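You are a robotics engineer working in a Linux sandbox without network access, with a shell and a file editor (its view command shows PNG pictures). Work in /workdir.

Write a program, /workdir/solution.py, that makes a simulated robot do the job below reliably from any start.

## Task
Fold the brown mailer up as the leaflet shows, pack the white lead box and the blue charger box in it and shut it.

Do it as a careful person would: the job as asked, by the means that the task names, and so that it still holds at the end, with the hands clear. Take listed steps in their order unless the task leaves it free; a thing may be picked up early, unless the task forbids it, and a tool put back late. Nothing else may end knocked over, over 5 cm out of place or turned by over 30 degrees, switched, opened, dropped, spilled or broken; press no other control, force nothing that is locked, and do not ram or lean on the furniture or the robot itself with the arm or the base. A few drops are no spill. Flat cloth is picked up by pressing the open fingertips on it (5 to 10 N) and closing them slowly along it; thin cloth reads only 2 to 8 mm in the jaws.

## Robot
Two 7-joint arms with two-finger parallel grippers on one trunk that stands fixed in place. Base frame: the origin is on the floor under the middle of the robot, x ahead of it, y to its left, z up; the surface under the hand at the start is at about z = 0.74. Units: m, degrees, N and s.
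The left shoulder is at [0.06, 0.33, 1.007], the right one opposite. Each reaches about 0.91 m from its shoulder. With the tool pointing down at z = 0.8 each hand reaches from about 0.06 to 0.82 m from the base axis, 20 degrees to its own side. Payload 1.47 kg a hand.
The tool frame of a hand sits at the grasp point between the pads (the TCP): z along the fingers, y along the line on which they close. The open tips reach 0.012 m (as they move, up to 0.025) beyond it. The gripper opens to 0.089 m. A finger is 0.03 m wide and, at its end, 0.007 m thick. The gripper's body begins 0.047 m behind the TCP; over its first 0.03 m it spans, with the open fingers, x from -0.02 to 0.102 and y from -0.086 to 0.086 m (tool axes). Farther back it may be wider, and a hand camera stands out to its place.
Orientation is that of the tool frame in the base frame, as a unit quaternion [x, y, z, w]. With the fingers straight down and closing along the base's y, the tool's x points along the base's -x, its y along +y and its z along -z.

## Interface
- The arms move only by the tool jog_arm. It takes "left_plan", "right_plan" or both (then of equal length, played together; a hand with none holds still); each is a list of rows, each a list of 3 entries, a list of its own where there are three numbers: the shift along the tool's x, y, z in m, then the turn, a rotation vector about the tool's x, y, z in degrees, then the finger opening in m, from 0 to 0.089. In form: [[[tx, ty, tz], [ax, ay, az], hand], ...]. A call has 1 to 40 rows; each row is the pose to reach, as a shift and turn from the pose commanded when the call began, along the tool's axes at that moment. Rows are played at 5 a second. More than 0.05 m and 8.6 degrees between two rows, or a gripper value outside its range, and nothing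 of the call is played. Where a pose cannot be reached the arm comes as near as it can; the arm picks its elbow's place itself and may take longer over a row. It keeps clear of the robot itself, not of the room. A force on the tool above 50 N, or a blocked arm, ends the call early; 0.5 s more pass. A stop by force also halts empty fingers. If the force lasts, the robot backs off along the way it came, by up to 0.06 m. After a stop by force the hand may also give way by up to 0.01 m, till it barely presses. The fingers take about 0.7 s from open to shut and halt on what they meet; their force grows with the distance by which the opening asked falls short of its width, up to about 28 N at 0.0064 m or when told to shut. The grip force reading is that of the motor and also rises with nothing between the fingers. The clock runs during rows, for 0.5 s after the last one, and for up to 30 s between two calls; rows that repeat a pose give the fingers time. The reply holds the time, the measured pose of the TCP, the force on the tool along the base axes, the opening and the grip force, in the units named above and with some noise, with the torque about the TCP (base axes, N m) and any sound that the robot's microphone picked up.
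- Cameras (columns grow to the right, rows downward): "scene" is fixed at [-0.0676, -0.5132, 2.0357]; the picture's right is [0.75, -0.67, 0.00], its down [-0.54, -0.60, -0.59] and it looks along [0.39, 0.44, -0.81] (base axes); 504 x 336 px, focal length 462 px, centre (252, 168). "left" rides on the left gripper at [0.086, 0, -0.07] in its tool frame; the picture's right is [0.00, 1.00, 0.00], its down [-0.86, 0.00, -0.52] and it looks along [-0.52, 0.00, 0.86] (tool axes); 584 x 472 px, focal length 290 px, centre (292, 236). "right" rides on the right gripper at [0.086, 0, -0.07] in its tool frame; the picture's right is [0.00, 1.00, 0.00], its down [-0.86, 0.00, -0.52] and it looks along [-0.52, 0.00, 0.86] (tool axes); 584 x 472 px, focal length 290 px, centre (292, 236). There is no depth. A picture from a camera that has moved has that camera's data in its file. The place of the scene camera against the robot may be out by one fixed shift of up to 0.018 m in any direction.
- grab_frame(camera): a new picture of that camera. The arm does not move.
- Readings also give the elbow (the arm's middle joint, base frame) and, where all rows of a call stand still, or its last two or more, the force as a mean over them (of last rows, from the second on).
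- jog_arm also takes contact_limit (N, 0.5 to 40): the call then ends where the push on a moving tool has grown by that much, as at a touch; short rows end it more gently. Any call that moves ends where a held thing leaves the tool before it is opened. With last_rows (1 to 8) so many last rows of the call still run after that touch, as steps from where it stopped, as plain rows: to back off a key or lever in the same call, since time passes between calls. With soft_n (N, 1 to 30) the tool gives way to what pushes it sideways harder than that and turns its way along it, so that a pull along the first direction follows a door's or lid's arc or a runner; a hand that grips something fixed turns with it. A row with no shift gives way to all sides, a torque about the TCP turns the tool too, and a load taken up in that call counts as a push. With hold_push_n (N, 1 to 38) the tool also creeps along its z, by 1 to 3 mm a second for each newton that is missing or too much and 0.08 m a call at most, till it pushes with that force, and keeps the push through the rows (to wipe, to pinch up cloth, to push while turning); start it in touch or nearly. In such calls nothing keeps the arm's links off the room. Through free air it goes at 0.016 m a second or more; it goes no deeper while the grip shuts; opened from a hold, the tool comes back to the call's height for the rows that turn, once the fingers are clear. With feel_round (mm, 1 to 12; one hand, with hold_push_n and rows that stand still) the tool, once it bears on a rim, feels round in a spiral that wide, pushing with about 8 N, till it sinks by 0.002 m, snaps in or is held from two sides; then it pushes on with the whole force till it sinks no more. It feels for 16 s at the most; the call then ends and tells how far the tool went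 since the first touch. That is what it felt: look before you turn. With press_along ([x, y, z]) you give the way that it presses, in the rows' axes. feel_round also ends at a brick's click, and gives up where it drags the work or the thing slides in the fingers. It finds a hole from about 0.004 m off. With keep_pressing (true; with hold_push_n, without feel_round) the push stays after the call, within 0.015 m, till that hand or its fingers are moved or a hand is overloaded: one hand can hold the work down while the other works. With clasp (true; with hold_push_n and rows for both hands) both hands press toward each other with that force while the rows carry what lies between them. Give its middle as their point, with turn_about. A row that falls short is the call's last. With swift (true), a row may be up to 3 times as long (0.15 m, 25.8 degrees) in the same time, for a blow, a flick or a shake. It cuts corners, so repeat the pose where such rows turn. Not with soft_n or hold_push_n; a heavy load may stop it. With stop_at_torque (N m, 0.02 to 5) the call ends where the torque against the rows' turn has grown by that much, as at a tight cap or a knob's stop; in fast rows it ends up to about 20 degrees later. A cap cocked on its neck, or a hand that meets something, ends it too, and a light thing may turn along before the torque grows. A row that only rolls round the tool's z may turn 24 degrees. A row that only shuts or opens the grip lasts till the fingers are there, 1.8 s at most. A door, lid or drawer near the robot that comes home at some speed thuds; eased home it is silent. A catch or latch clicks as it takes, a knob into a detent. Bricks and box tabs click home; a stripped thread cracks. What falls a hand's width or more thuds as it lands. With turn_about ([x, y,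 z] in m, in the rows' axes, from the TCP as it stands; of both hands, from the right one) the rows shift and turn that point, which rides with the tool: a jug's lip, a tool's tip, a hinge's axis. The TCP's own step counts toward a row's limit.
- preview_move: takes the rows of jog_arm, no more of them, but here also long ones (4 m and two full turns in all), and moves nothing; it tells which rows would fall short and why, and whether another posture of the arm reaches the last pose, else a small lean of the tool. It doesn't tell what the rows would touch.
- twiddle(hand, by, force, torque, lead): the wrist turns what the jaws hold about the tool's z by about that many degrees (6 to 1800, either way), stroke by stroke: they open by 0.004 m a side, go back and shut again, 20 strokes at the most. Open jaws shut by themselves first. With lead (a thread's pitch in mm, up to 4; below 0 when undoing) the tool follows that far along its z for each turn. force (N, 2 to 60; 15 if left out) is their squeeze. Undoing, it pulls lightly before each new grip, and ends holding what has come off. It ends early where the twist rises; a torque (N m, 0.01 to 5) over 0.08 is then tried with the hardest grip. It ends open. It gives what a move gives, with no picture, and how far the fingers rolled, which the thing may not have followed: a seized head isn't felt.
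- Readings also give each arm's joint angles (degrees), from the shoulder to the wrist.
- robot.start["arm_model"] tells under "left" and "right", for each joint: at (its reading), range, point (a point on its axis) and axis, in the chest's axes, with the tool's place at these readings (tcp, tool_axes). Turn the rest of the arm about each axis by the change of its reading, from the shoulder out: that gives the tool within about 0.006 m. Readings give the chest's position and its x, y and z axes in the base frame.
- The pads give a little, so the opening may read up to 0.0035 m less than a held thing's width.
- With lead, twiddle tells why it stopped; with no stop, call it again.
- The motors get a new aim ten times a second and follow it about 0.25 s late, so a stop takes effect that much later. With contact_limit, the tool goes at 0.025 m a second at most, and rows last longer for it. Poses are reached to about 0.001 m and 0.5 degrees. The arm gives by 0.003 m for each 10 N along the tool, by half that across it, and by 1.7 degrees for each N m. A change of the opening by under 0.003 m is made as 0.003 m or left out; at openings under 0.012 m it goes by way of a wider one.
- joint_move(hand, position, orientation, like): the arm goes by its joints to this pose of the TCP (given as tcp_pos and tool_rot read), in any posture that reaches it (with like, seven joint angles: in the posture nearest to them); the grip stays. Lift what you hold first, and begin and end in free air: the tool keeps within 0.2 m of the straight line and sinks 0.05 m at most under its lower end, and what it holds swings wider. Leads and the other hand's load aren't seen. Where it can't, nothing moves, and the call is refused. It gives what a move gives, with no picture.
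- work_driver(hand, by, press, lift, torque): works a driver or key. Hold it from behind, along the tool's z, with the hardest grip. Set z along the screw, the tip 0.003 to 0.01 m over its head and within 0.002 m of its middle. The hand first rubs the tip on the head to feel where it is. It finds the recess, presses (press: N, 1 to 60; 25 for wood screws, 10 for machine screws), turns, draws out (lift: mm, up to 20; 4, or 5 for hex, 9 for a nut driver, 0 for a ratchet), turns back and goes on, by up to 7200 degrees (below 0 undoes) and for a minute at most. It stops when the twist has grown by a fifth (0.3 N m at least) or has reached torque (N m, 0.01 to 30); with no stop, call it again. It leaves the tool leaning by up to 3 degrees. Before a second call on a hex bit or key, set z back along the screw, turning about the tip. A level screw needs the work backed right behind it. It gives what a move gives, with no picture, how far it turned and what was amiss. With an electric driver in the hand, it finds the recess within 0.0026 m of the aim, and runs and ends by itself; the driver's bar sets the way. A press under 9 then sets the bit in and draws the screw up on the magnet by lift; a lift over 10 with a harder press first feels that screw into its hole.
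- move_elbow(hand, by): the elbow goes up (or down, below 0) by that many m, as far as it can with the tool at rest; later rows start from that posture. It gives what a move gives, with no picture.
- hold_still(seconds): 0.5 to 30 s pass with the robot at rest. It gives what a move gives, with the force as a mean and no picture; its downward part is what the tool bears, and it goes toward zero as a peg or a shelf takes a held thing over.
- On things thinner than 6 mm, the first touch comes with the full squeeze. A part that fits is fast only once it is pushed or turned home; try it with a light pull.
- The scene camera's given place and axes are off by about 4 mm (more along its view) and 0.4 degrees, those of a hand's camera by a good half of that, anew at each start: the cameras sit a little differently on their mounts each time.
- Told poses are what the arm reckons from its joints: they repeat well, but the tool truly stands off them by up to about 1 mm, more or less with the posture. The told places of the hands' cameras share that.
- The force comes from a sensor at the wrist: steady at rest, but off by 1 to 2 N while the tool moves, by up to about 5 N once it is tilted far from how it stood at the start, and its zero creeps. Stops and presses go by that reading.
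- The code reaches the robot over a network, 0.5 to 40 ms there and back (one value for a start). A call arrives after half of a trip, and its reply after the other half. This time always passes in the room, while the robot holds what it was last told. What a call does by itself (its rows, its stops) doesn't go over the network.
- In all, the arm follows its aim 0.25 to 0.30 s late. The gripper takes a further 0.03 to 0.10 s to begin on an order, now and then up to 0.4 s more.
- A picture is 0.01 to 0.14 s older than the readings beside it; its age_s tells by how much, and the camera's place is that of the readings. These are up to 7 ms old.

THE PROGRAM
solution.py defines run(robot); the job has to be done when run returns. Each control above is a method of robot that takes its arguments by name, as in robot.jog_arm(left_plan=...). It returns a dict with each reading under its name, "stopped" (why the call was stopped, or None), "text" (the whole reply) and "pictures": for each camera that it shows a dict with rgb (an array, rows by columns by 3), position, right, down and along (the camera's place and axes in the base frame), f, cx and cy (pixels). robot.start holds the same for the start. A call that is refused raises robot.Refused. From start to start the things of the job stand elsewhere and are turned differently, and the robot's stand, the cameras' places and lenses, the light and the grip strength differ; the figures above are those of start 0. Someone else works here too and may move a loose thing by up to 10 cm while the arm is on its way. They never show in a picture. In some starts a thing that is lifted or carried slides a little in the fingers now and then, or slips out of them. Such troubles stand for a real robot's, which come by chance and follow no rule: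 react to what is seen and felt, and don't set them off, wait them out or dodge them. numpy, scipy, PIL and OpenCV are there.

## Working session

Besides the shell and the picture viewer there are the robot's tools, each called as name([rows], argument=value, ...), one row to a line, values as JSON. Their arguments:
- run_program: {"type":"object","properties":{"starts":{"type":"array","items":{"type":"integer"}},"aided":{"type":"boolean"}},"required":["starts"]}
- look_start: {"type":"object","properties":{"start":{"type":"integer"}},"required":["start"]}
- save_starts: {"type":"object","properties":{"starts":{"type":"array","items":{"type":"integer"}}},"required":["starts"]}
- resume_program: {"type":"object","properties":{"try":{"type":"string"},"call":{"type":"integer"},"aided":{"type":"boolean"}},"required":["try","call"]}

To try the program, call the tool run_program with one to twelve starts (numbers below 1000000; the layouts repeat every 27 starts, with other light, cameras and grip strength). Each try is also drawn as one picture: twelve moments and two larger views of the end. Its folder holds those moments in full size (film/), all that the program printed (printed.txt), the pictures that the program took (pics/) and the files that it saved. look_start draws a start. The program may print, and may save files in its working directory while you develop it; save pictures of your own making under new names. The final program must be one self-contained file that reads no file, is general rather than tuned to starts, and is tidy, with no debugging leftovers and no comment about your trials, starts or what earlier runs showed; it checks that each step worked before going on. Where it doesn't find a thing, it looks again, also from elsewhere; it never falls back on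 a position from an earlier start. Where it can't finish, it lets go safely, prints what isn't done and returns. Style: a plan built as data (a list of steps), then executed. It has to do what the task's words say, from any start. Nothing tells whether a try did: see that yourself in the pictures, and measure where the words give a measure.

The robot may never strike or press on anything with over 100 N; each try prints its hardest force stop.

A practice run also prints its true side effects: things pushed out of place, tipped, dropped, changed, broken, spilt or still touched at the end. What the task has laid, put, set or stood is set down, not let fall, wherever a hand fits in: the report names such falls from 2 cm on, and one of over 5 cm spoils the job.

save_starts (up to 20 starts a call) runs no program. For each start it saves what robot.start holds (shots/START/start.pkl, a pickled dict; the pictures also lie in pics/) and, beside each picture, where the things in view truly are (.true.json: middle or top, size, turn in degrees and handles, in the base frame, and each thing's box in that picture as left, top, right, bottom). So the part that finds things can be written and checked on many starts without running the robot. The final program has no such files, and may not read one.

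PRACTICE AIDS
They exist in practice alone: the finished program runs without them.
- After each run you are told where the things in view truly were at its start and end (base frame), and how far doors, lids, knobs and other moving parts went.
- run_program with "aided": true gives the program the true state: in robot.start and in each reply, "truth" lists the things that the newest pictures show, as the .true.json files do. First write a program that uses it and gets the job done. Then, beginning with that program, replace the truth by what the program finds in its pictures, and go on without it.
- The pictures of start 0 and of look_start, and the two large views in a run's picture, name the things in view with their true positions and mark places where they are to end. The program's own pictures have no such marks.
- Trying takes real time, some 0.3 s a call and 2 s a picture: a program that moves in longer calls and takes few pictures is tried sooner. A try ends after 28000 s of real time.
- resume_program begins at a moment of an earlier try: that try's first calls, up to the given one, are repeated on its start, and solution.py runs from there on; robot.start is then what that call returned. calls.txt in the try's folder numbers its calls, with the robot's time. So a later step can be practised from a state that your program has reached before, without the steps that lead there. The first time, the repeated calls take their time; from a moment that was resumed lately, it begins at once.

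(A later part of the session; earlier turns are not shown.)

```bash
cd /workdir && cat src/b_paths.py src/d_arms.py
```

```text
# ------------------------------------------------------------------ paths of the folding hand

class Edge(namedtuple('Edge', 'point outward lies radius cam')):
    """A free edge of the flat blank, by which one rubber pad lifts a flap.

    outward is the bearing of the edge's normal, lies that of the flap from its crease."""

    def pose(self, angle, lean, overlap, depth, opening, sway=0):
        """The pad on the edge, `overlap` toward the crease and with its tip `depth` past the card."""
        outward, lies = heading(self.outward), heading(self.lies)
        along = lies * cos(angle) + UP * sin(angle)
        under = lies * sin(angle) - UP * cos(angle)
        x = turn(np.cross(lies, UP), angle) @ heading(self.cam)
        up = outward * sin(lean) + UP * cos(lean)
        up = unit(up - x * (up @ x))
        axes = axes_from(-up, x)
        pad = np.sign(axes[:, 1] @ outward)
        axes = turn(axes[:, 1] * pad, sway) @ axes
        point = (np.array([*self.point, HALF_CARD]) - lies * self.radius + (self.radius - overlap) * along
                 - depth * (along if angle + lean > 90 else up)
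                 + under * (HALF_CARD + 15 * abs(axes[:, 0] @ under) * ramp(angle + lean, [80, 100], [0, 1])))
        return pose_from(point - axes[:, 1] * pad * opening / 2, axes, self.cam, opening)


FRONT_EDGE = Edge((40, -124), 270, 270, 65, 0)
WING_EDGE = Edge((110, 224.2), 71, 90, 165.2, -19)
SIDE_EDGE = Edge((235, 0), 0, 0, 68, 90)


def front_path(angle, overlap=0):
    return FRONT_EDGE.pose(angle, ramp(angle, [10, 45, 90, 134], [7, 15, 10, 0]), overlap,
                           ramp(angle, [50, 80], [-0.8, 11]), 36, ramp(angle, [45, 100], [0, -20]))


def back_path(angle, overlap=0, depth=None, opening=44):
    """The back wall is raised by the far edge of a lid wing."""
    return WING_EDGE.pose(angle, ramp(angle, [20, 60, 138], [6, 22, -10]), overlap,
                          depth or ramp(angle, [45, 70], [-0.7, 14]), opening, ramp(angle, [50, 80], [0, 4]))


def side_path(angle, overlap=0, depth=-0.8):
    """The side panel is lifted by its end, which bends its two outermost creases."""
    return SIDE_EDGE.pose(angle, ramp(angle, [10, 45], [7, 22]), overlap, depth, 44)


def ear_path(wall, angle, wall_angle=78):
    """The shut fingers push an ear of the front or back wall inward."""
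    ear = f'{wall} ear right'
    angles = {wall: wall_angle, ear: angle}
    reach = 95.3 + ramp(angle, [0, 90, 150], [38, 36, 42])
    if wall == 'back':
        at = [0, 30, 60, 90, 120, 150, 165]
        pose = pose_at([*on_card(angles, ear, reach, 81, -8)[:2], 22],
                       ramp(angle, at, [50, 50, 47, 35, 30, 20, 10]),
                       ramp(angle, at, [20, 7, -11, -25, -27, -32, -38]),
                       ramp(angle, at, [240, 233, 230, 240, 240, 250, 260]))
    else:
        pose = pose_at([*on_card(angles, ear, reach, -81, -8)[:2], 32], 10)
    return touching(angles, ear, pose)


def side_angles(outer, roll):
    """The side panel's creases, with `roll` shared between the two at the wall's top."""
    top = ramp(roll, [0, 40, 110, 150, 180], [0, 28, 98, 103, 90])
    return {'outer right': outer, 'top right': top, 'inner right': roll - top}


def raise_path(outer, roll):
    """The outer finger carries the side panel up and over."""
    angles = side_angles(outer, roll)
    pose = pose_at(on_card(angles, 'inner right', 217, 0, -HALF_CARD),
                   ramp(outer + roll, [90, 150], [22, 28]), 0, 90, 44, pad=22)
    return touching(angles, 'inner right', pose, finger=1)


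def roll_path(outer, roll):
    """The inner finger rolls the inner wall down while the other one stays outside the outer wall."""
    angles = side_angles(outer, roll)
    point = on_card(angles, 'inner right', 170.5 + ramp(roll, [60, 180], [52, 44]), 20, -HALF_CARD)
    lean = ramp(outer + roll, [90, 130, 170, 190, 230, 265], [0, 5, 16, 16, 10, 0])
    opening = 68
    if outer > 89 and roll > 60:
        opening = np.clip((100 - point[0] + ramp(roll, [60, 100, 170], [8, 2, 0])) / cos(lean), 12, 68)
    pose = pose_at(point, lean, -25, 270, opening,
                   pad=opening / 2 + ramp(outer + roll + lean, [120, 180, 200], [6, 3, 0]))
    return touching(angles, 'inner right', pose, finger=-1) if roll < 165 else pose


def draw_ears_path(depth):
    """The open fingers go down on both ears and close, which draws front and back wall upright."""
    return pose_at((100, 0, 69 - depth - ramp(depth, [0, 3, 10], [0, 3, 0])),
                   0, ramp(depth, [10, 20], [0, -3]), 0, ramp(depth, [3, 20], [89, 30]))


def wing_path(angle):
    """The shut fingers fold a wing against the standing lid, which gives a little."""
    angles = {'back': 89, 'lid': ramp(angle, [0, 20, 60, 100, 130], [0, 7, 7, 0, -8]), 'wing right': angle}
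    pose = pose_at(on_card(angles, 'wing right', 87.5 + ramp(angle, [0, 90, 150], [46, 42, 44]), 190, -10),
                   ramp(angle, [0, 60, 100, 160], [15, 25, 25, 8]),
                   ramp(angle, [0, 45, 90, 160], [6, -10, -32, -42]),
                   ramp(angle, [0, 30, 90, 160], [225, 222, 205, 235]))
    return touching(angles, 'wing right', pose)


def tuck_path(angle, opening=0):
    """The tuck is pinched from the side and rolled about its crease."""
    angles = {'back': 89.5, 'tuck': angle}
    rotation = placements(angles)['tuck'][0]
    axes = axes_from(-rotation @ heading(20), rotation @ heading(-70))
    return pose_from(on_card(angles, 'tuck', 62, LID_END + 38) + 1.5 * UP, axes, 30, opening)


def lid_path(lid, lean, opening):
    """The rear finger on the outside of the lid."""
    point = on_card({'back': 89.5, 'lid': lid}, 'lid', 25, LID_END - 32, -HALF_CARD)
    return pose_at(point, 0, lean, 180, opening, pad=opening / 2)


def lid_and_tuck_path(lid, tuck):
    """The rear finger on the lid, the front one on the tuck."""
    angles = {'back': 89.5, 'lid': lid, 'tuck': tuck}
    span = on_card(angles, 'tuck', 0, LID_END + 37, -HALF_CARD) - on_card(angles, 'lid', 0, LID_END - 32, -HALF_CARD)
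    return lid_path(lid, bearing(-span[1], span[2]), np.linalg.norm(span))


# ------------------------------------------------------------------ the arms

SHOULDER = np.array([60.0, 330.0])
STATION = pose_at((290, 0, 170), cam=0)


class Arms:
    """Moves the hands through poses given in the mailer's frame."""

    def __init__(self, robot):
        self.robot, self.reply = robot, robot.start
        self.tcp, self.axes, self.cam, self.preload = {}, {}, {}, {}
        self.loaded, self.clicks = False, 0
        self.opening = {hand: self.gap(hand) for hand in HANDS}
        self.set_frame(420, 0, -90)
        for hand in HANDS:
            self.take_reading(hand)
            self.cam[hand] = 90 - self.reply[f'{hand}_joint angles'][6]

    def set_frame(self, x, y, yaw):
        self.origin, self.frame = np.array([x, y, BENCH_Z]), turn(UP, yaw)

    def own_axes(self, hand):
        """The mailer's axes as this hand uses them: mirrored for the left one."""
        return self.frame * [SIDE[hand], 1, 1]

    def reading(self, hand):
        return (1000 * np.array(self.reply[f'{hand}_tcp_pos']),
                Rotation.from_quat(self.reply[f'{hand}_tool_rot']).as_matrix())

    def take_reading(self, hand):
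        self.tcp[hand], self.axes[hand] = self.reading(hand)

    def gap(self, hand):
        return min(89.0, 1000 * self.reply[f'{hand}_opening'])

    def force(self, hand):
        return self.own_axes(hand).T @ self.reply[f'{hand}_contact_force']

    def pose(self, hand):
        """The pose last commanded."""
        own, axes, opening = self.own_axes(hand), self.axes[hand], self.opening[hand]
        tips = own.T @ (self.tcp[hand] + axes[:, 2] * tip_length(opening) - self.origin)
        return pose_from(tips, own.T @ axes * [1, SIDE[hand], 1], self.cam[hand], opening)

    def target(self, hand, pose):
        """TCP, tool axes and opening of a pose in the base frame."""
        own = self.own_axes(hand)
        axes = own @ tool_axes(pose) * [1, SIDE[hand], 1]
        return self.origin + own @ pose[:3] - axes[:, 2] * tip_length(pose[6]), axes, pose[6]

    def row(self, hand, tcp, axes, opening):
        tool = self.axes[hand].T
        return [(tool @ (tcp - self.tcp[hand]) / 1000).tolist(),
                Rotation.from_matrix(tool @ axes).as_rotvec(degrees=True).tolist(),
                float(np.clip(opening, 0, 89)) / 1000]

    def play(self, targets, **options):
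        """Play a list of targets for each hand. True if a touch ended it early."""
        done, count = 0, len(next(iter(targets.values())))
        while done < count:
            part = {hand: rows[done:done + 40] for hand, rows in targets.items()}
            plans = {f'{hand}_plan': [self.row(hand, *row) for row in rows] for hand, rows in part.items()}
            self.reply = self.robot.jog_arm(**plans, **options)
            text, stopped = self.reply['text'], self.reply['stopped']
            self.listen()
            short = 'out of reach' in text
            for hand, rows in part.items():
                self.tcp[hand], self.axes[hand], self.opening[hand] = rows[-1]
                if stopped or short or 'hold_push_n' in options or np.linalg.norm(self.force(hand)) < 1.2:
                    self.take_reading(hand)
            if short:
                raise Trouble('a pose is out of reach')
            if not stopped:
                done += 40
            elif 'held thing left' in text:
                if self.loaded:
                    raise Trouble('the box slipped out of the fingers')
                # Card that leaves a pad also ends a call; the path goes on from there.
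                done += max(1, int(re.search(r'stopped in row (\d+)', text)[1]) - 2)
            elif 'contact_limit' in options:
                return True
            else:
                raise Trouble('a hand met something hard')
        return False

    def move(self, hand, *way, step=35, **options):
        """Go through these poses in straight pieces. True if a touch ended it early."""
        poses = [self.pose(hand)]
        for pose in way:
            change = pose - poses[-1]
            angle = Rotation.from_matrix(tool_axes(pose).T @ tool_axes(poses[-1])).magnitude()
            rows = max(1, np.linalg.norm(change[:3]) / step, np.linalg.norm(change[3:6]) / 7.5, np.degrees(angle) / 7.5)
            poses += list(np.linspace(poses[-1], pose, int(np.ceil(rows - 0.001)) + 1)[1:])
        self.cam[hand] = poses[-1][5]
        return self.play({hand: [self.target(hand, pose) for pose in poses[1:]]}, **options)

    def jump(self, hand, pose):
        """Go by the joints to a pose in free air, with the elbow straight above the arm's line."""
        tcp, axes, _ = self.target(hand, opened(pose, self.opening[hand]))
        swing = bearing(tcp[0] - SHOULDER[0], SHOULDER[1] + SIDE[hand] * tcp[1])
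        self.reply = self.robot.joint_move(
            hand=hand, position=(tcp / 1000).tolist(), orientation=Rotation.from_matrix(axes).as_quat().tolist(),
            like=[float(swing), 0, 0, 135, 0, 45, float(swing + 90 - pose[5])])
        self.take_reading(hand)
        self.cam[hand] = pose[5]

    def to_station(self, hand, cam=None, via=110):
        """Go out to the side, where the camera has room to swing round to a new bearing."""
        now = self.pose(hand)
        station = np.r_[STATION[:5], min(now[5], 240), 0]
        self.move(hand, moved(now, z=max(0, via - now[2])), station)
        if cam is not None:
            self.jump(hand, np.r_[STATION[:5], min(cam, 240), 0])

    def travel(self, hand, pose, via=110):
        """Go to the place above a pose, no lower than `via`."""
        cams = self.pose(hand)[5], pose[5]
        elbow_astray = abs(self.reply[f'{hand}_joint angles'][2]) > 35
        if elbow_astray or (min(cams) < 170 and max(cams) > 20 and np.ptp(cams) > 25):
            self.to_station(hand, pose[5], via)
        now = self.pose(hand)
        self.move(hand, moved(now, z=max(0, via - now[2])), moved(pose, z=max(0, via - pose[2])))

    def grip(self, hand, opening):
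        self.move(hand, *[opened(self.pose(hand), opening)] * 3)

    def wait(self, seconds):
        self.reply = self.robot.hold_still(seconds=seconds)
        self.listen()

    def listen(self):
        self.clicks += sum(sounds.count('click') for sounds in re.findall('heard:.*', self.reply['text']))

    def pushing(self, hand, direction, newtons):
        """Options for a move that keeps up a push."""
        along = self.axes[hand].T @ self.own_axes(hand) @ direction
        return {'hold_push_n': newtons, 'press_along': along.tolist()}

    def touch_down(self, hand, pose, z=0):
        """Lower the fingers on to a surface near the height z, and tell where it is."""
        self.move(hand, resting(pose, z + 30))
        if self.move(hand, resting(pose, z + 10), step=4, contact_limit=8):
            raise Trouble('something lies under the hand')
        self.move(hand, resting(pose, z - 5), step=2, contact_limit=2.5)
        return self.pose(hand)[2] - resting(pose)[2]

    def press(self, hand, newtons, sideways=(0, 0)):
        """Keep pressing down. The arm bends under the load; a small shift makes up for that."""
        options = dict(self.pushing(hand, -UP, newtons), keep_pressing=True)
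        shoulder = np.r_[SHOULDER * [1, -SIDE[hand]] - self.tcp[hand][:2], 0]
        shift = unit(self.own_axes(hand).T @ shoulder)[:2] * 0.27 * newtons + 0.6 * np.array(sideways)
        start = self.pose(hand)
        self.move(hand, *[moved(start, *shift * share) for share in ramp(range(10), [3, 7], [0, 1])], **options)
        trim = 0.55 * (self.force(hand)[:2] + sideways)
        if np.linalg.norm(trim) > 1.7:
            self.move(hand, *[moved(self.pose(hand), *trim)] * 3, **options)
            shift = shift + trim
        self.preload[hand] = np.r_[-shift, 0.4 * newtons]

    def rise(self, hand, by):
        """Go straight up, first taking the bend of a press out of the arm."""
        start, unload = self.pose(hand), self.preload.pop(hand, np.zeros(3))
        ease = [moved(start, *unload * share) for share in (0.3, 0.6, 0.9, 1.2) if unload.any()]
        self.move(hand, *ease, moved(start, *unload + by * UP))
```

```bash
cd /workdir && cat src/c_vision.py; cat dev/dv.py dev/cfg.py; cat dev/L dev/S
```

```text
# ------------------------------------------------------------------ vision

# A finger in its own camera's picture: column from the middle, row, and columns gained per mm of opening.
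OWN_FINGER = np.array([(-2, 264, 1.15), (18, 264, 1.35), (38, 292, 1.35), (46, 352, 1.6), (60, 362, 2), (108, 400, 2.1),
                       (233, 440, 0.7), (292, 445, 0), (292, 472, 0), (-2, 472, 0), (-2, 442, 0), (-2, 440, 1.8)])
# Balls that cover the other hand: x and z in its tool axes, radius, and radius gained per mm of opening.
HAND_BALLS = [(0, 5, 22, 0.5), (0, -20, 32, 0.5), (0, -50, 50, 0.45), (0, -85, 55, 0.3), (90, -88, 38, 0),
              (55, -125, 30, 0)] + [(0, z, 58, 0) for z in range(-120, -330, -35)]
MOUNT_SPREAD = np.array([2, 2, 3, 0.25, 0.25, 0.25])


def card_points(spacing):
    """For each panel, points round both faces of the flat card, no farther apart than this."""
    points = {}
    for name, panel in PANELS.items():
        corners = np.array(panel.outline, float)
        rim = np.vstack([np.linspace(a, b, int(np.linalg.norm(b - a) / spacing) + 1, endpoint=False)
                         for a, b in zip(corners, np.roll(corners, -1, 0))])
        points[name] = np.vstack([np.c_[rim, np.full(len(rim), w)] for w in (HALF_CARD, -HALF_CARD)])
    return points


CORNERS, RIMS = card_points(1000), card_points(6)


def posed(state, points):
    """Where each panel's points lie over the bench; a state is x, y, yaw and then the crease angles."""
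    frame, top_face = turn(UP, state[2]), [-np.inf, -np.inf, 2 * HALF_CARD]
    return [np.maximum(points[name] @ (frame @ rotation).T + frame @ shift + [*state[:2], 0], top_face)
            for name, (rotation, shift) in placements(dict(zip(CREASES, state[3:]))).items()]


def widened(image, by):
    return cv2.dilate(image.astype('f4'), np.ones((2 * by + 1, 2 * by + 1), 'u1'))


def sample(image, pixels):
    return map_coordinates(image, [pixels[:, 1], pixels[:, 0]], order=1, mode='nearest')


class View:
    """A picture from a hand, and what it shows: card, other things, or the hands themselves."""

    def __init__(self, picture, mount, opening, other_hand):
        self.picture, self.mount = picture, mount
        self.position = 1000 * np.array(picture['position']) - BENCH_Z * UP
        self.axes = np.column_stack([picture['right'], picture['down'], picture['along']])
        self.hidden = self.hands(opening, *other_hand)
        self.rgb = self.balanced(cv2.GaussianBlur(np.asarray(picture['rgb'], 'f4'), (0, 0), 0.8))
        red, green, blue = cv2.split(self.rgb)
        light = red + green + blue + 15
        brown = (red - blue - 2.2 * abs(red - 2.15 * green + 1.15 * blue) - 3) / light > 0.05
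        brown = cv2.morphologyEx(cv2.medianBlur(brown.astype('u1'), 3), cv2.MORPH_CLOSE, np.ones((3, 3), 'u1'))
        # The card ends where its colour has dropped to half.
        card = (widened(1 - brown, 2) == 0) | ((widened(brown, 1) > 0) & (red - blue > widened(red - blue, 2) / 2))
        inside, outside = (cv2.distanceTransform(mask.astype('u1'), cv2.DIST_L2, 0) for mask in (card, ~card))
        self.distance = cv2.GaussianBlur(np.where(card, 0.5 - inside, outside - 0.5).astype('f4'), (0, 0), 0.8)
        self.votes = np.where(self.hidden, 0, np.where(card, 1, -1)).astype('f4')
        shade = cv2.GaussianBlur(np.log(light), (0, 0), 1)
        step = np.minimum(widened(shade, 2) + widened(-shade, 2), 0.5)
        self.edges = np.where(self.hidden, 0, 8 * step - 1.5).astype('f4')

    def project(self, points):
        shift, twist = self.mount.reshape(2, 3)
        local = (points - self.position) @ self.axes @ cv2.Rodrigues(np.radians(twist))[0] - shift
        centre = self.picture['cx'] - 0.5, self.picture['cy'] - 0.5
        return centre + self.picture['f'] * local[:, :2] / np.maximum(local[:, 2:], 20)

    def hands(self, own_opening, tcp, axes, opening):
        mask = np.ones(np.shape(self.picture['rgb'])[:2], 'u1')
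        mask[3:-3, 3:-3] = 0
        columns, rows, gains = OWN_FINGER.T
        for sign in (-1, 1):
            cv2.fillPoly(mask, [np.c_[self.picture['cx'] + sign * (columns + gains * own_opening), rows].astype('i4')], 1)
        for x, z, radius, gain in HAND_BALLS:
            rim = tcp - BENCH_Z * UP + axes @ [x, 0, z] + (radius + gain * opening) * BALL
            if ((rim - self.position) @ self.axes[:, 2]).min() > 20:
                cv2.fillConvexPoly(mask, cv2.convexHull(self.project(rim).astype('i4')), 1)
        return mask > 0

    def balanced(self, rgb):
        """The colours scaled so that the bench is a middle grey."""
        pixels = self.project(grid(range(380, 750, 6), range(-600, 600, 6), [0]))
        seen = pixels[sample(self.hidden.astype('f4'), pixels) == 0].astype(int)
        colours = rgb[seen[:, 1], seen[:, 0]]
        warmth = (colours[:, 0] - colours[:, 2]) / (colours.sum(1) + 15)
        pale = (abs(warmth) < 0.12) & (colours.sum(1) > 180)
        if pale.sum() < 50:
            return rgb
        return rgb * 150 / np.median(colours[pale & (warmth < np.percentile(warmth[pale], 10) + 0.05)], 0).astype('f4')

    def draw(self, panels):
        """The model as this camera sees it: 1 on the card, 2 on its edges."""
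        image = np.zeros(self.hidden.shape, 'u1')
        for corners in sorted(panels, key=lambda corners: corners[:, 2].mean()):
            hull = cv2.convexHull((self.project(corners) * 16).astype('i4'))
            cv2.fillConvexPoly(image, hull, 1, shift=4)
            cv2.polylines(image, [hull], True, 2, shift=4)
        return image

    def match(self, panels):
        """How well the model covers the card and how well its edges lie on steps of shade."""
        image = self.draw(panels)
        return self.votes[image > 0].sum() + self.edges[image == 2].sum()

    def outline(self, state):
        """Which rim points of the model lie on its outline, in free view."""
        pixels = self.project(np.vstack(posed(state, RIMS)))
        border = widened(self.draw(posed(state, CORNERS)) == 0, 1)
        return (sample(border, pixels) > 0.4) & (sample(widened(self.hidden, 3), pixels) == 0)

    def box_match(self, box, z, centre, yaw, reach, step):
        """The best place for the top of a box turned by yaw, by the least contrast along its four sides."""
        length, width, height = box.size
        count = int((reach + length / 2) / step) + 8
        flat = step * grid(*[np.arange(-count, count + 1)] * 2)
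        points = np.c_[flat @ turn(UP, yaw)[:2, :2].T + centre, np.full(len(flat), z + height)]
        pixels = self.project(points).astype('f4').reshape(2 * count + 1, -1, 2)
        colour = cv2.remap(np.where(self.hidden, np.nan, box.colour(self.rgb)).astype('f4'), pixels, None,
                           cv2.INTER_LINEAR, borderValue=np.nan)
        sides = []
        for axis, across, along in ((0, length, width), (1, width, length)):
            size = (int(along / step / 2) * 2 - 1, 3)
            band = cv2.sepFilter2D(colour, -1, *[np.ones(n) / n for n in (size[::-1] if axis else size)])
            half = round(across / step / 2)
            sides += [np.roll(band, sign * (half - 2), axis) - np.roll(band, sign * (half + 2), axis)
                      for sign in (1, -1)]
        score = np.nan_to_num(np.min(sides, 0) + np.mean(sides, 0) / 2).ravel() * (abs(flat).max(1) <= reach)
        return score.max(), np.r_[points[score.argmax(), :2], yaw]


BALL = np.array([unit(point) for point in grid(*[(-1, -0.4, 0.4, 1)] * 3)])


class Eyes:
    """Keeps the place and the crease angles of the mailer, the places of the boxes and the cameras' errors."""

    def __init__(self):
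        self.place, self.angles, self.boxes = np.zeros(3), dict.fromkeys(CREASES, 0.0), {}
        self.locked = {}
        self.mounts = {hand: np.zeros(6) for hand in HANDS}

    def state(self, changes=()):
        return np.r_[self.place, list({**self.angles, **self.locked, **dict(changes)}.values())]

    def keep(self, state):
        self.place, self.angles = state[:3], dict(zip(CREASES, state[3:]))

    def match(self, views, state):
        panels = posed(state, CORNERS)
        return sum(view.match(panels) for view in views)

    def slide(self, views, state, steps):
        """Shift and turn the model, in ever smaller steps, while it matches better."""
        best = self.match(views, state)
        for step in steps:
            for _ in range(8):
                moves = np.eye(len(state))[:3] * [[step], [step], [step / 2]]
                score, trial = max(((self.match(views, state + move), state + move) for move in [*moves, *-moves]),
                                   key=lambda pair: pair[0])
                if score <= best:
                    break
                best, state = score, trial
        return state

    def bend(self, views, state, crease, reach):
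        """The state with one crease at the angle that matches best."""
        move = np.eye(len(state))[3 + CREASES.index(crease)]
        changes = [change for change in range(-reach, reach + 1, 3) if -6 < state @ move + change < 125] or [0]
        return state + move * max(changes, key=lambda change: self.match(views, state + move * change) - 2 * abs(change))

    def fit(self, views, state, mounts=()):
        """Fit the model's outline, and these camera errors, by least squares; tells the share of it that fits."""
        loose = (state[3:] > 15) & [crease not in self.locked for crease in CREASES]
        loose[CREASES.index('lid')] = state[3 + CREASES.index('back')] > 15
        spread = np.r_[20, 20, 10, np.where(loose, 4, 0.3), np.tile(MOUNT_SPREAD, len(mounts))]
        prior = values = np.r_[state, np.zeros(6 * len(mounts))]

        def misses(values):
            for mount, errors in zip(mounts, values[len(state):].reshape(-1, 6)):
                mount[:] = errors
            points = np.vstack(posed(values[:len(state)], RIMS))
            return np.concatenate([sample(view.distance, view.project(points[chosen]))
                                   for view, chosen in zip(views, outlines)])

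        for scale in (6, 4, 3, 2, 1.5, 1, 1, 1):
            outlines = [view.outline(values[:len(state)]) for view in views]
            slopes = np.column_stack([(misses(values + change) - misses(values - change)) * 10
                                      for change in np.diag(spread / 20 * np.where(spread > 5, 0.3, 1))])
            slopes /= np.where(spread > 5, 0.3, 1)
            miss = misses(values)
            weighted = slopes.T * 0.3 / (1 + (miss / scale) ** 2) ** 2
            values = values - spread * np.linalg.solve(weighted @ slopes + np.eye(len(values)),
                                                       weighted @ miss + (values - prior) / spread)
        return values[:len(state)], (abs(misses(values)) < 2).sum() / max(len(miss), 60)

    def follow(self, views, expected, near=None):
        """Measure the mailer near where it was; `expected` holds the likely angles of the creases just worked."""
        loose = {crease: 24 for crease in ('front', 'back') if self.angles[crease] > 15 and crease not in self.locked}
        loose.update(dict.fromkeys(expected, 90))

        def bent(state, most):
            for crease, reach in loose.items():
                state = self.bend(views, state, crease, min(reach, most))
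            return state

        before, after = (np.r_[self.place if near is None else near, self.state(changes)[3:]] for changes in ({}, expected))
        guesses = before, bent(before, 90), after, bent(after, 90)
        state = max((self.slide(views, guess, (16, 8, 4)) for guess in guesses), key=partial(self.match, views))
        for most in (90, 12):
            state = self.slide(views, bent(state, most), (4, 2))
        state, self.share = self.fit(views, state)
        if self.share > 0.55:
            self.keep(state)
        return self.share > 0.55

    def find(self, views):
        """Search the whole bench for the mailer. True if it is found."""
        match = partial(self.match, views)
        places = grid(range(300, 661, 60), range(-300, 301, 60), range(-240, 31, 30))
        guesses = sorted((np.r_[place, self.state()[3:]] for place in places), key=match)
        return self.follow(views, {}, max((self.slide(views, state, (32, 16, 8)) for state in guesses[-3:]), key=match)[:3])

    def calibrate(self, views):
        """Find how the cameras sit on their mounts, from views of the flat blank. True if all views agree."""
        state, self.share = self.fit(views, self.state(), list(self.mounts.values()))
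        self.keep(state)
        return self.share > 0.75

    def find_box(self, box, views, z=0, centre=(500, 0), reach=620):
        """Search for a box whose underside is at the height z. True if it is found."""
        _, place, view = max(((*view.box_match(box, z, centre, yaw, reach, 3), view)
                              for view in views for yaw in range(0, 180, 8)), key=lambda found: found[0])
        self.score, place = max((view.box_match(box, z, place[:2], place[2] + change, 8, 0.7) for change in range(-7, 8)),
                           key=lambda found: found[0])
        if self.score > 10:
            self.boxes[box.name] = place
        return self.score > 10
"""dev wrapper: logging proxy, truth-based looks, state saving for resume"""
import sol, pickle, json, os, time, traceback, builtins, numpy as np, cv2
from sol import *
import cfg
np.set_printoptions(precision=1,suppress=True,linewidth=200)
_log=open('log.txt','a')
def log(*a): _log.write(' '.join(str(x) for x in a)+'\n'); _log.flush()
def say(*a): log('##',*a); builtins.print(*a) if cfg.PRINT else 0
sol.print=lambda *a:(log('## !!',*a),builtins.print(*a))
NAME={'front wall':'front','back wall':'back','lid':'lid','tuck flap':'tuck'}
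for s_ in HANDS:
    for a_,b_ in (('front ear','front ear'),('back ear','back ear'),('outer wall','outer'),('wall top','top'),('inner wall','inner'),('lid wing','wing')): NAME[f'{s_} {a_}']=f'{b_} {s_}'
def short(k): w=k.split(); return k if len(w)==1 else (w[0][0]+'ear' if len(w)==3 else w[0])+w[-1][0].upper()
class Proxy:
    def __init__(s,robot):
        s.r=robot; s.start=robot.start; s.Refused=robot.Refused; s.n=0; s.T={}; s.ang=dict.fromkeys(CREASES,0.); s.said=dict(s.ang); s.job=None; s.note(robot.start); s.pl=None; s.bp={}
    def note(s,r):
        for t in r.get('truth',[]) or []:
            n=t['name'].replace('brown mailer ',''); s.T[n]=t
            if 'now' in t: s.ang[NAME[n]]=t['now']
    def place(s,n='brown mailer'): t=s.T[n]; return np.array([t['centre'][0]*1000,t['centre'][1]*1000,t['yaw']])
    def __getattr__(s,name):
        f=getattr(s.r,name)
        def g(**kw):
            s.n+=1
            try: r=f(**kw)
            except Exception as e: log(s.n,name,'REFUSED',e); raise
            s.note(r); A=s.job.arms; m=''
            if name=='grab_frame' or kw.get('seconds')==.5: return r
            for h in HANDS:
                F=A.own_axes(h).T@r[h+'_contact_force']
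                if h+'_plan' in kw or kw.get('hand')==h:
                    R=Rotation.from_quat(r[h+'_tool_rot']).as_matrix(); o=r[h+'_opening']*1000
                    p=A.own_axes(h).T@(np.array(r[h+'_tcp_pos'])*1000+R[:,2]*tip_length(min(o,89))-A.origin)
                    m+=f" {h[0]}{p} F{F.round()} o{o:.0f}{'/%.0fN'%r[h+'_finger_force'] if r[h+'_finger_force']>2 else ''} j{[round(r[h+'_joint angles'][i]) for i in (0,2,6)]}"
                elif np.linalg.norm(F)>2: m+=f" |{h[0]}F{F.round()}"
            odd=[l[:140] for l in r['text'].split('\n') if not l.startswith(('left_','right_','time','chest','left joints','right joints','truth','stops so far')) and 'changed by as much' not in l and l.strip()]
            ch={k:v for k,v in s.ang.items() if abs(v-s.said[k])>cfg.TOL}; s.said.update(ch)
            m+=''.join(f' {short(k)}={v:.0f}' for k,v in ch.items())
            if 'brown mailer' in s.T:
                p=np.r_[s.place(),s.T['brown mailer'].get('tilt',0)]
                if s.pl is None or abs(p-s.pl).max()>1.5: m+=f' AT{p.round()}'; s.pl=p
            for b in ('blue charger box','white lead box'):
                if b in s.T:
                    p=np.r_[s.place(b),s.T[b]['centre'][2]*1000-740,s.T[b].get('tilt',0)]
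                    if b not in s.bp or abs(p-s.bp[b]).max()>1.5: m+=f' {b[:4]}{p.round()}'; s.bp[b]=p
            log(s.n,'t%.0f'%r['time'],name[:4] if name!='jog_arm' else '',m,'STOP' if r['stopped'] else '',odd or '')
            return r
        return g
_V=View.__init__
def _init(s,picture,mount,opening,other): s.args=(opening,other); s.raw=picture; _V(s,{**{k:picture[k] for k in ('position','right','down','along','f','cx','cy')},'rgb':np.array(picture['rgb'])},mount,opening,other)
View.__init__=_init
class DevJob(Job):
    shot=0; depth=0; stepname=''
    def __init__(s,P):
        Job.__init__(s,P); e=s.eyes
        for name in ('follow','find','calibrate','find_box'): s.wrap(name)
    def wrap(s,name):
        f=getattr(Eyes,name)
        def g(*a):
            e=s.eyes; P=s.robot
            if s.depth: return f(e,*a)
            import copy; before=copy.deepcopy({k:v for k,v in e.__dict__.items() if not callable(v)})
            s.depth=1; t=time.time()
            try: ok=f(e,*a)
            finally: s.depth=0
            views=a[1] if name=='find_box' else a[0]; s.shot+=1
            args=[x.name if isinstance(x,Box) else x for x in a if x is not views]
            if cfg.DUMP:
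                pics=[{**{k:v for k,v in w.picture.items() if k!='rgb'},'png':cv2.imencode('.png',w.picture['rgb'])[1],'opening':w.args[0],'other':w.args[1],'hand':[h for h in HANDS if e.mounts[h] is w.mount][0]} for w in views]
                pickle.dump(dict(kind=name,pics=pics,T=P.T,ang=dict(P.ang),extra=args,step=s.stepname,n=P.n,eyes=before,reply=None),open('look%03d.pkl'%s.shot,'wb'))
            m=f'   >{s.shot} {name} {ok}'
            if name=='find_box':
                n=a[0].name; m+=f' {n[:5]} sc{e.score:.0f}'
                if ok:
                    m+=f' {e.boxes[n]}'
                    if n in P.T: d=e.boxes[n]-P.place(n); d[2]=wrap(d[2],180); m+=f' err{d}'
            else:
                m+=f' sh{e.share:.2f}'
                if 'brown mailer' in P.T: m+=f' err{e.place-P.place()} '+' '.join(f'{short(k)}={v:.0f}/{P.ang[k]:.0f}' for k,v in e.angles.items() if k not in e.locked and abs(v-P.ang[k])>8 or (name=='follow' and k in a[1]))
                else: m+=f' {e.place} '+' '.join(f'{short(k)}={v:.0f}' for k,v in e.angles.items() if name=='follow' and k in a[1])
                if name=='calibrate': m+=str({h:v.round(2).tolist() for h,v in e.mounts.items()})
            log(m); return ok
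        setattr(s.eyes,name,g)
def run(robot):
    P=Proxy(robot); job=DevJob(P); P.job=job; plan=PLAN
    if cfg.RESUME:
        st=pickle.load(open(cfg.RESUME,'rb')); job.arms.__dict__.update(st['arms']); job.eyes.__dict__.update(st['eyes']); job.site=st['site']; job.packed=[b for b in (WHITE_BOX,BLUE_BOX) if b.name in st.get('packed',[])]
        job.holds={h:getattr(sol,n) for h,n in st['holds'].items()}; P.n=st['n']; P.T={**st['T'],**P.T}; P.ang=st['ang']; P.said=dict(P.ang); plan=PLAN[cfg.FROM:]
    if cfg.UNTIL: plan=plan[:cfg.UNTIL-(len(PLAN)-len(plan))]
    real=sol.attempt; sol.TRIES=cfg.TRIES
    def attempt(job,step):
        i=[x.name for x in PLAN].index(step.name); job.stepname=step.name
        st=dict(i=i,n=P.n,T=P.T,ang=P.ang,site=job.site,eyes={k:v for k,v in job.eyes.__dict__.items() if not callable(v)},packed=[b.name for b in job.packed],arms={k:v for k,v in job.arms.__dict__.items() if k not in('robot','reply')},
                holds={h:[n for n in dir(sol) if getattr(sol,n) is v][0] for h,v in job.holds.items()})
        if not os.path.exists('st%02d.pkl'%i): pickle.dump(st,open('st%02d.pkl'%i,'wb'))
        before=dict(P.ang); n=P.n; log('== step',i,step.name,'from call',n)
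        try: real(job,step)
        finally: say(i,step.name,'@%d t%.0f'%(n,job.arms.reply['time']),P.place().round() if 'brown mailer' in P.T else '',' '.join(f'{short(k)}={v:.0f}' for k,v in P.ang.items() if abs(v-before[k])>2.5))
    sol.attempt=attempt
    try:
        if hasattr(cfg,'go'): cfg.go(job,P,log)
        else: sol.execute(job,plan)
    except Exception: log(traceback.format_exc()); raise
RESUME='/workdir/runs/066_start7/st04.pkl'; FROM=4; UNTIL=5; TRIES=1; DUMP=False; PRINT=False
TOL=0.4
def go(job,P,log):
    from sol import np,front_path,FRONT_EDGE,BASE_BEHIND_FRONT,heading,resting,moved,trace
    job.hold('left',BASE_BEHIND_FRONT); arms=job.arms; hand='right'; path=front_path; inward=-heading(270); start=path(0,-8)
    arms.to_station(hand,0); arms.travel(hand,start,60); floor=arms.touch_down(hand,start); log('floor',floor)
    for depth,step,N in ((1.2,3,8),(1.2,.4,8),(0,3,8),(0,.4,8),(-.7,.4,8),(1.2,.4,12),(0,.4,12),(0,3,12)):
        log('-- variant',depth,step,N)
        pressed=resting(path(0,2.5),floor-depth)
        arms.move(hand,resting(start,floor+5)); arms.move(hand,resting(start,floor-depth/2),step=2); arms.move(hand,pressed,step=2)
        arms.move(hand,*[pressed]*8,**arms.pushing(hand,inward,N))
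        off=(arms.pose(hand)-path(0))[:3]
        arms.move(hand,*[moved(p,*off) for p in trace(path,0,6,step=step)],**arms.pushing(hand,inward,N))
        arms.move(hand,moved(arms.pose(hand),v=-12,z=2))
#!/bin/bash
d=$(ls -dt /workdir/runs/*/ | head -1); echo $d; cat $d/log.txt
#!/bin/bash
# step summaries of the last N runs
for d in $(ls -d /workdir/runs/*/ | sort -V | tail -${1:-1}); do echo $d; grep '^##\|Error\|REFUSED' $d/log.txt | cut -c4-${2:-170}; done
```

View /workdir/start0/pics/000_scene.png

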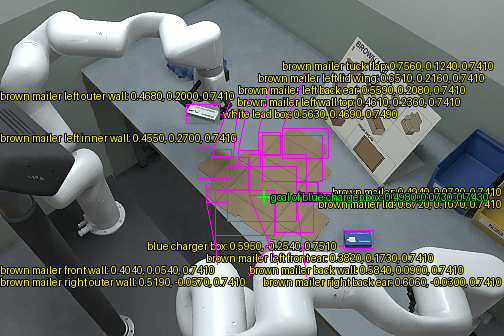

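```bash
cd /workdir && ls runs | tail -8; ls shots; sed -n '/== step 3/,$p' runs/066_start7/log.txt | cut -c1-200 | head -150
```

```text
061_start0
062_start0
063_start0
064_start0
065_start0
066_start1
066_start7
067_start7
0
1
10
11
12
13
2
3
4
5
6
7
8
9
== step 3 lay the blank square from call 40
41 t69   l[289.1   0.6 170.1] F[-0. -0.  0.] o0/15N j[-1, 14, 13]  
42 t71 join  l[290.6  -0.4 169.9] F[-0. -0.  0.] o0/15N j[1, 12, 83]  
43 t73   l[109.4   1.9  60.1] F[ 0. -0.  0.] o0/15N j[16, 19, 110]  
44 t74   l[110.1  -0.8  11.8] F[-0. -1.  0.] o0/15N j[17, 17, 112]  
45 t76   r[110.4  -0.2  60.2] F[-0. -0.  0.] o0/17N j[20, 9, 138]  
46 t77   r[109.5   0.5  11.2] F[-1. -0.  0.] o0/16N j[20, 9, 140]  
47 t79   l[109.5   0.5   2.7] F[ 0. -2.  4.] o0/14N j[18, 16, 112] r[109.4  -0.3   3.2] F[-1. -1.  3.] o0/14N j[20, 9, 141]  
48 t83   l[107.7   3.5   3. ] F[1. 3. 9.] o0/15N j[26, 12, 152] r[110.6   0.3   3.2] F[-1. -2.  6.] o0/14N j[15, 12, 103] AT[ 419.  -30. -146.    0.]  
49 t84   l[112.3  -3.5  45.2] F[-0. -0.  0.] o0/14N j[25, 13, 149] r[109.2  -1.2  47.4] F[ 0. -0. -0.] o0/17N j[15, 14, 101]  
50 t86   l[291.    0.8 169.8] F[-0. -0.  0.] o0/15N j[11, -5, 118]  
51 t88   r[189.2 -48.5 246.2] F[-0. -0.  0.] o0/16N j[8, 5, 116]  
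   >8 follow True sh0.88 err[-0.1 -1.  -0.2] 
54 t92   l[109.8   0.7  58.4] F[ 0. -1.  0.] o0/14N j[25, 8, 105]  
55 t94   l[109.9  -0.   12.8] F[ 0. -0.  0.] o0/15N j[26, 7, 106]  
56 t96   r[110.6   1.1  59.5] F[-0. -0.  1.] o0/16N j[5, 27, 140]  
57 t96   r[110.1   0.2  12.7] F[-0. -0.  0.] o0/16N j[5, 26, 145]  
58 t98   l[109.8   0.    2.7] F[-1. -2.  5.] o0/14N j[26, 7, 106] r[109.6  -0.2   3.2] F[ 2. -1.  6.] o0/15N j[5, 25, 147]  
59 t102   l[108.6   3.6   3. ] F[-1.  3.  6.] o0/14N j[35, 2, 148] r[109.8  -0.6   2.9] F[ 0. -3.  6.] o0/14N j[2, 27, 111] AT[ 409.  -16. -124.    0.]  
60 t103   l[112.2  -2.6  45.2] F[ 0. -0. -0.] o0/15N j[35, 3, 147] r[109.5   0.7  48.2] F[-0. -0.  0.] o0/16N j[0, 30, 106]  
61 t105   l[289.7  -0.1 170.4] F[-0. -0.  0.] o0/14N j[22, -14, 123]  
62 t107   r[189.7 -49.7 245.3] F[-0.  0.  0.] o0/16N j[-4, 15, 109]  
   >9 follow True sh0.88 err[ 0.1 -0.3  0.2] 
65 t111   l[108.7   0.1  61. ] F[ 0. -0.  0.] o0/14N j[35, -3, 105]  
66 t112   l[110.9   0.4  12.2] F[ 0. -0.  0.] o0/14N j[35, -3, 104]  
67 t114   r[111.1  -1.   59.4] F[-0. -0.  0.] o0/17N j[-11, 45, 136]  
68 t115   r[110.5  -0.   12.4] F[-0. -0.  0.] o0/16N j[-11, 43, 149]  
69 t117   l[109.8   0.1   3. ] F[ 1. -2.  5.] o0/14N j[35, -2, 104] r[109.6   0.4   2.9] F[ 2. -2.  6.] o0/14N j[-10, 41, 151]  
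70 t120   l[108.1   2.7   3.1] F[-0.  2.  7.] o0/14N j[43, -7, 142] r[110.5  -0.5   3. ] F[ 0. -4.  8.] o0/15N j[-11, 40, 122] AT[ 391.   -7. -106.    0.]  
71 t121   l[112.3  -2.3  46. ] F[0. 0. 0.] o0/15N j[43, -7, 143] r[109.1   0.4  48.5] F[-0.  0.  0.] o0/16N j[-15, 46, 115]  
72 t123   l[289.6  -0.8 168.9] F[ 0. -0.  0.] o0/15N j[30, -22, 123]  
73 t126   r[291.4   0.1 170.4] F[-1.  0.  0.] o0/16N j[-24, 28, 68]  
74 t127 join  r[290.   -0.1 169.8] F[-0. -0.  0.] o0/17N j[6, 1, 116]  
75 t129   r[189.9 -49.8 245.2] F[ 0. -0. -0.] o0/17N j[13, 2, 118]  
   >10 follow True sh0.87 err[-0.1 -0.6 -0.5] 
78 t133   l[109.8  -0.2  60.2] F[ 0. -0.  0.] o0/14N j[43, -10, 115]  
79 t134   l[109.6   0.4  11.8] F[ 0. -0.  0.] o0/15N j[43, -9, 113]  
80 t136   r[109.9  -0.8  59.8] F[-0. -1. -0.] o0/16N j[13, 21, 130]  
81 t137   r[109.9   0.8  12. ] F[-1. -0.  0.] o0/16N j[13, 20, 135]  
82 t138   l[110.2  -0.1   3.1] F[ 1. -2.  4.] o0/14N j[43, -9, 113] r[110.1  -0.    3.2] F[ 1. -2.  5.] o0/14N j[14, 20, 136]  
83 t140   l[108.1   3.6   3. ] F[0. 3. 6.] o0/14N j[46, -11, 129] r[110.3   0.1   3. ] F[ 0. -3.  4.] o0/14N j[11, 20, 121] AT[391.  -4. -99.   0.]  
84 t142   l[112.2  -3.1  45.6] F[ 0. -0.  0.] o0/15N j[46, -12, 131] r[109.8  -0.5  48.8] F[ 0.  0. -0.] o0/16N j[10, 22, 117] AT[389.  -3. -99.   0.]  
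85 t144   l[290.1  -0.3 170.2] F[ 0. -0. -0.] o0/15N j[32, -24, 114]  
86 t146   r[190.  -50.3 245.1] F[-0.  0.  0.] o0/16N j[6, 8, 114]  
   >11 follow True sh0.86 err[ 0.9 -0.7  0.4] 
89 t150   l[109.6   0.3  59.6] F[ 0. -0.  0.] o0/15N j[45, -11, 119]  
90 t151   l[109.6   0.4  12.2] F[ 1. -0.  0.] o0/15N j[44, -10, 116]  
91 t153   r[111.3   0.5  60.4] F[-0. -0.  0.] o0/17N j[5, 29, 127]  
92 t155   r[108.5  -0.7  11.5] F[-0. -0.  0.] o0/16N j[6, 27, 134]  
93 t157   l[110.   -0.1   3. ] F[ 1. -2.  6.] o0/14N j[44, -10, 116] r[110.5   0.7   3.2] F[ 1. -2.  5.] o0/14N j[6, 26, 135]  
94 t158   l[108.6   2.6   2.7] F[1. 2. 7.] o0/14N j[45, -11, 124] r[110.2  -0.2   3. ] F[ 0. -5.  8.] o0/14N j[5, 26, 126] AT[392.  -2. -96.   0.]  
95 t159   l[111.8  -2.5  46.5] F[ 0. -0.  0.] o0/15N j[46, -12, 127] r[110.2   0.4  48.2] F[-0.  0.  0.] o0/17N j[4, 29, 121]  
96 t162   l[289.9  -0.5 170.4] F[ 1. -0.  0.] o0/15N j[33, -24, 111]  
97 t164   r[189.5 -50.8 245. ] F[-0.  0. -0.] o0/16N j[1, 11, 112]  
   >12 follow True sh0.87 err[ 0.7 -1.4  0.3] 
100 t168   l[108.4   0.1  60.4] F[ 0. -0.  1.] o0/15N j[44, -11, 120]  
101 t168   l[110.7   1.   11.8] F[ 0. -1.  0.] o0/14N j[44, -10, 118]  
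102 t170   r[110.2   0.1  59.1] F[-0. -0.  0.] o0/16N j[0, 34, 126]  
103 t171   r[109.6  -0.   12.1] F[-0.  0.  0.] o0/16N j[1, 32, 134]  
104 t173   l[110.6  -0.3   2.8] F[ 1. -2.  6.] o0/14N j[44, -10, 117] r[110.2  -0.2   3.1] F[ 0. -1.  4.] o0/14N j[2, 30, 135]  
105 t174   l[108.6   2.3   2.9] F[-0.  2.  7.] o0/14N j[44, -11, 123] r[110.4   0.1   3.1] F[-1. -2.  4.] o0/15N j[1, 30, 130] AT[394.  -1. -94.   0.]  
106 t175   l[112.2  -2.7  46.2] F[ 0. -0.  0.] o0/15N j[45, -11, 125] r[110.2  -0.2  48.8] F[-1. -0.  0.] o0/16N j[-1, 34, 123]  
107 t178   l[288.9   0.1 170.9] F[ 0. -0. -0.] o0/14N j[32, -24, 109]  
108 t180   r[189.4 -49.9 245.1] F[-0. -0.  0.] o0/17N j[-2, 14, 110]  
   >13 follow True sh0.87 err[ 1.  -0.6 -0.2] 
111 t184   l[111.    0.2  59.8] F[ 0. -0.  0.] o0/14N j[44, -10, 121]  
112 t186   l[108.7  -0.2  11.3] F[ 0. -0.  0.] o0/15N j[43, -9, 118]  
113 t188   r[110.5  -0.1  59. ] F[-0. -0.  0.] o0/16N j[-5, 38, 126]  
114 t189   r[109.9  -0.2  12.5] F[-0. -1.  0.] o0/16N j[-3, 36, 134]  
115 t191   l[109.7   0.6   2.9] F[ 1. -1.  3.] o0/14N j[43, -9, 118] r[110.5  -0.    3. ] F[ 1. -2.  6.] o0/14N j[-2, 34, 136]  
116 t192   l[109.1   2.4   2.9] F[0. 2. 5.] o0/14N j[44, -10, 122] r[109.8  -0.8   2.8] F[-1. -3.  5.] o0/14N j[-3, 34, 132]  
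117 t193   l[110.9  -2.2  46.7] F[ 0. -1.  0.] o0/15N j[44, -10, 125] r[110.1   0.2  48.9] F[-0. -0.  0.] o0/16N j[-5, 38, 125]  
118 t195   l[290.    0.5 171.1] F[0. 0. 0.] o0/15N j[31, -23, 108]  
119 t197   r[290.8   0.8 170.3] F[-1. -0.  0.] o0/17N j[-12, 17, 87]  
120 t199 join  r[290.3   0.2 169.7] F[-0. -0.  0.] o0/16N j[6, 1, 116]  
121 t200   r[189.5 -49.9 245.6] F[-0. -0.  0.] o0/17N j[13, 2, 118]  
   >14 follow True sh0.87 err[ 0.4 -1.2 -0.3] 
124 t205   l[110.3   1.2  58.6] F[ 0. -0.  0.] o0/15N j[42, -9, 122]  
125 t206   l[110.1  -0.2  12.3] F[ 0. -0.  0.] o0/15N j[42, -8, 119]  
126 t208   r[108.5  -1.   60.4] F[-0. -0.  0.] o0/17N j[15, 18, 124]  
127 t209   r[110.2  -0.   11.9] F[-1. -0. -0.] o0/16N j[16, 17, 130]  
128 t211   l[109.5   0.3   2.8] F[ 1. -2.  5.] o0/15N j[42, -8, 119] r[110.4   1.3   3. ] F[ 1. -2.  5.] o0/14N j[16, 17, 130]  
129 t212   l[108.3   1.8   2.8] F[1. 1. 6.] o0/14N j[42, -8, 122] r[110.1  -0.1   3.3] F[ 0. -5.  7.] o0/15N j[15, 17, 126] AT[396.   0. -93.   0.]  
130 t213   l[111.2  -2.4  46.9] F[ 0. -0.  0.] o0/15N j[42, -9, 124] r[110.1   0.5  46.9] F[-1.  0.  0.] o0/17N j[14, 18, 123]  
131 t216   l[290.3   0.8 169.6] F[ 0. -0.  0.] o0/14N j[30, -22, 107]  
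132 t218   r[189.9 -50.5 245.6] F[-0. -0. -0.] o0/17N j[10, 4, 117]  
   >15 follow True sh0.87 err[ 0.6 -0.7 -0.5] 
## 3 lay the blank square @40 t218 [396.   0. -92.] 
## !! Could not lay the blank square: the blank does not slide into place
135 t220   l[290.2  -8.3 170. ] F[ 0. -1.  0.] o14 j[30, -22, 107]  
136 t221   l[290.2  -8.3 170. ] F[ 0. -1.  0.] o14 j[30, -22, 107]  
137 t223   l[290.2   0.  170.2] F[0. 0. 0.] o0/16N j[30, -22, 107]  
138 t224   r[190.4 -38.4 245.8] F[-0. -0.  0.] o14 j[10, 4, 117]  
139 t225   r[190.4 -38.4 245.8] F[-0. -0.  0.] o14 j[10, 4, 117]  
140 t226   r[290.1   0.  170.2] F[-1. -0.  0.] o0/16N j[1, 6, 114]  
== step 3 lay the blank square from call 140
## 3 lay the blank square @140 t226 [396.   0. -92.] 
== step 4 raise the front wall from call 140
141 t227   l[290.1   0.2 170.3] F[ 0. -0.  0.] o0/16N j[30, -22, 107]  
142 t231 join  l[289.1   0.2 170.5] F[ 0. -1.  0.] o0/17N j[7, 0, -56]  
143 t235   l[  1.5  35.6 110.1] F[ 1. -1.  0.] o0/16N j[21, 10, -55]  
144 t236   l[ 0.2 35.3 36.4] F[ 1. -1. -0.] o0/16N j[21, 12, -62]  
145 t238   l[-0.9 35.1 16.8] F[ 1. -1.  0.] o0/16N j[21, 12, -64]  
146 t240   l[ 0.1 34.8  8.4] F[ 1. -1.  1.] o0/16N j[21, 13, -64] STOP 
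147 t242   l[ 0.2 34.9  7.2] F[-2. -0. 31.] o0/16N j[20, 14, -67]  
148 t243   l[ 0.2 34.9  7.1] F[-1.  2. 28.] o0/16N j[20, 14, -66]  
149 t245   |lF[-0.  2. 30.] r[189.9 -50.7 244.9] F[-0. -0.  0.] o0/17N j[8, 6, 119]  
   >16 follow True sh0.87 err[ 0.6 -0.4 -0.5] 
152 t249   |lF[-1.  2. 30.] r[  38.9 -114.2   60.1] F[-0.  0.  0.] o36 j[6, 51, 146]  
153 t250   |lF[-0.  1. 31.] r[  40.6 -114.2   32.8] F[-0. -1.  0.] o36 j[1, 55, 156]  
154 t251   |lF[-0.  1. 31.] r[  40.3 -113.6   13.3] F[-0. -0.  0.] o36 j[0, 53, 167]  
155 t253   |lF[-0.  1. 31.] r[  39.1 -114.1    3.2] F[ 0. -0.  1.] o36 j[2, 50, 173] STOP 
156 t254   |lF[-0.  2. 30.] r[  39.4 -113.9    3.4] F[-1. -1.  4.] o36 j[2, 50, 173]  
157 t256   |lF[-0.  2. 30.] r[  40.3 -105.2    3.1] F[-0. -5.  6.] o38/3N j[1, 49, 172]  
158 t258   |lF[-0.  2. 30.] r[  40.2 -105.     3.1] F[ 0. -8.  8.] o38/4N j[1, 50, 171]  
159 t261   |lF[-0.  2. 30.] r[ 41.7 -70.1  47.2] F[-0. -1.  0.] o36 j[0, 52, 165]  
160 t267   |lF[-0.  1. 30.] r[39.6 -7.3 43.7] F[-0. -0.  0.] o36 j[16, 22, 96]  
161 t272 hold  |lF[-0.  1. 30.]  
162 t275   |lF[-0.  1. 30.] r[ 39.4 -63.7  98. ] F[-0. -1.  0.] o50 j[19, 32, 125]  
163 t277   |lF[ 0.  1. 30.] r[189.7 -51.3 245.2] F[-0. -1.  0.] o0/15N j[11, 5, 121]  
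   >17 follow True sh0.83 err[ 0.6 -0.6 -0.5] front=-5/0
## 4 raise the front wall @140 t278 [396.   0. -92.] 
## !! Could not raise the front wall: the front crease stands at -5 degrees
166 t280   |lF[-0.  1. 30.] r[189.1 -50.3 245.1] F[-0. -0.  0.] o14 j[11, 5, 121]  
167 t280   |lF[-0.  1. 30.] r[189.2 -50.3 245.1] F[-0. -0.  0.] o14 j[11, 5, 121]  
168 t282   |lF[-0.  1. 31.] r[289.9   0.  170. ] F[-1. -0.  0.] o0/14N j[1, 5, 117]  
169 t285   l[ -2.4  37.2 103.5] F[ 0. -1.  0.] o0/16N j[20, 12, -56]  
170 t288   l[290.3  -1.5 170.3] F[ 0. -0.  0.] o0/17N j[6, 0, -56]  
== step 4 raise the front wall from call 170
171 t290   l[  0.1  34.9 107.9] F[ 1. -1. -0.] o0/16N j[20, 12, -55]  
172 t292   l[-0.4 34.6 36.8] F[ 0. -0.  0.] o0/16N j[20, 13, -62]  
173 t293   l[-0.  34.6 16.5] F[ 1. -1.  0.] o0/16N j[20, 13, -63]  
174 t295   l[ 0.1 34.5  8.6] F[ 1. -1.  1.] o0/16N j[20, 14, -64] STOP 
175 t298   l[ 0.3 34.4  7.3] F[-2. -0. 31.] o0/16N j[19, 14, -66]  
176 t299   l[ 0.2 34.5  7.2] F[ 0.  1. 30.] o0/16N j[19, 14, -66]  
177 t300   |lF[-0.  1. 30.] r[190.3 -51.2 244.9] F[-0. -0.  0.] o0/15N j[9, 6, 120]  
   >18 follow True sh0.84 err[ 0.8 -0.8 -0.5] 
180 t304   |lF[-1.  1. 31.] r[  39.4 -114.9   61. ] F[-0. -1.  0.] o36 j[8, 49, 146]  
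181 t305   |lF[ 0.  1. 31.] r[  39.7 -114.    32.7] F[-0. -1.  0.] o36 j[3, 53, 155]  
182 t307   |lF[ 0.  1. 31.] r[  40.6 -114.9   12.7] F[ 0. -0.  0.] o36 j[2, 51, 167]  
183 t309   |lF[ 0.  1. 31.] r[  40.  -114.2    3.1] F[-0. -0.  0.] o36 j[3, 49, 172] STOP 
184 t310   |lF[-0.  1. 30.] r[  40.5 -113.7    3.2] F[ 1. -1.  3.] o36 j[3, 48, 172]  
185 t311   |lF[ 0.  1. 30.] r[  39.9 -105.5    2.8] F[ 2. -8.  9.] o37/4N j[3, 48, 170]  
186 t314   |lF[-0.  1. 30.] r[  39.9 -105.4    2.7] F[ 3. -8. 10.] o38/4N j[3, 48, 170]  
187 t317   |lF[ 0.  1. 30.] r[ 40.7 -71.5  47.2] F[-0. -1.  0.] o36 j[2, 49, 166]  
188 t323   |lF[ 0.  1. 30.] r[40.2 -8.2 44.7] F[-0. -0.  0.] o36 j[20, 19, 94]  
189 t328 hold  |lF[ 0.  1. 30.]  
190 t330   |lF[ 0.  1. 30.] r[ 40.  -64.3  98.4] F[-0. -0.  0.] o50 j[22, 28, 127]  
191 t332   |lF[ 0.  1. 30.] r[189.3 -49.3 244.5] F[-0. -0. -0.] o0/16N j[13, 2, 122]  
   >19 follow True sh0.93 err[ 0.3 -0.6 -0.4] front=-5/0
```

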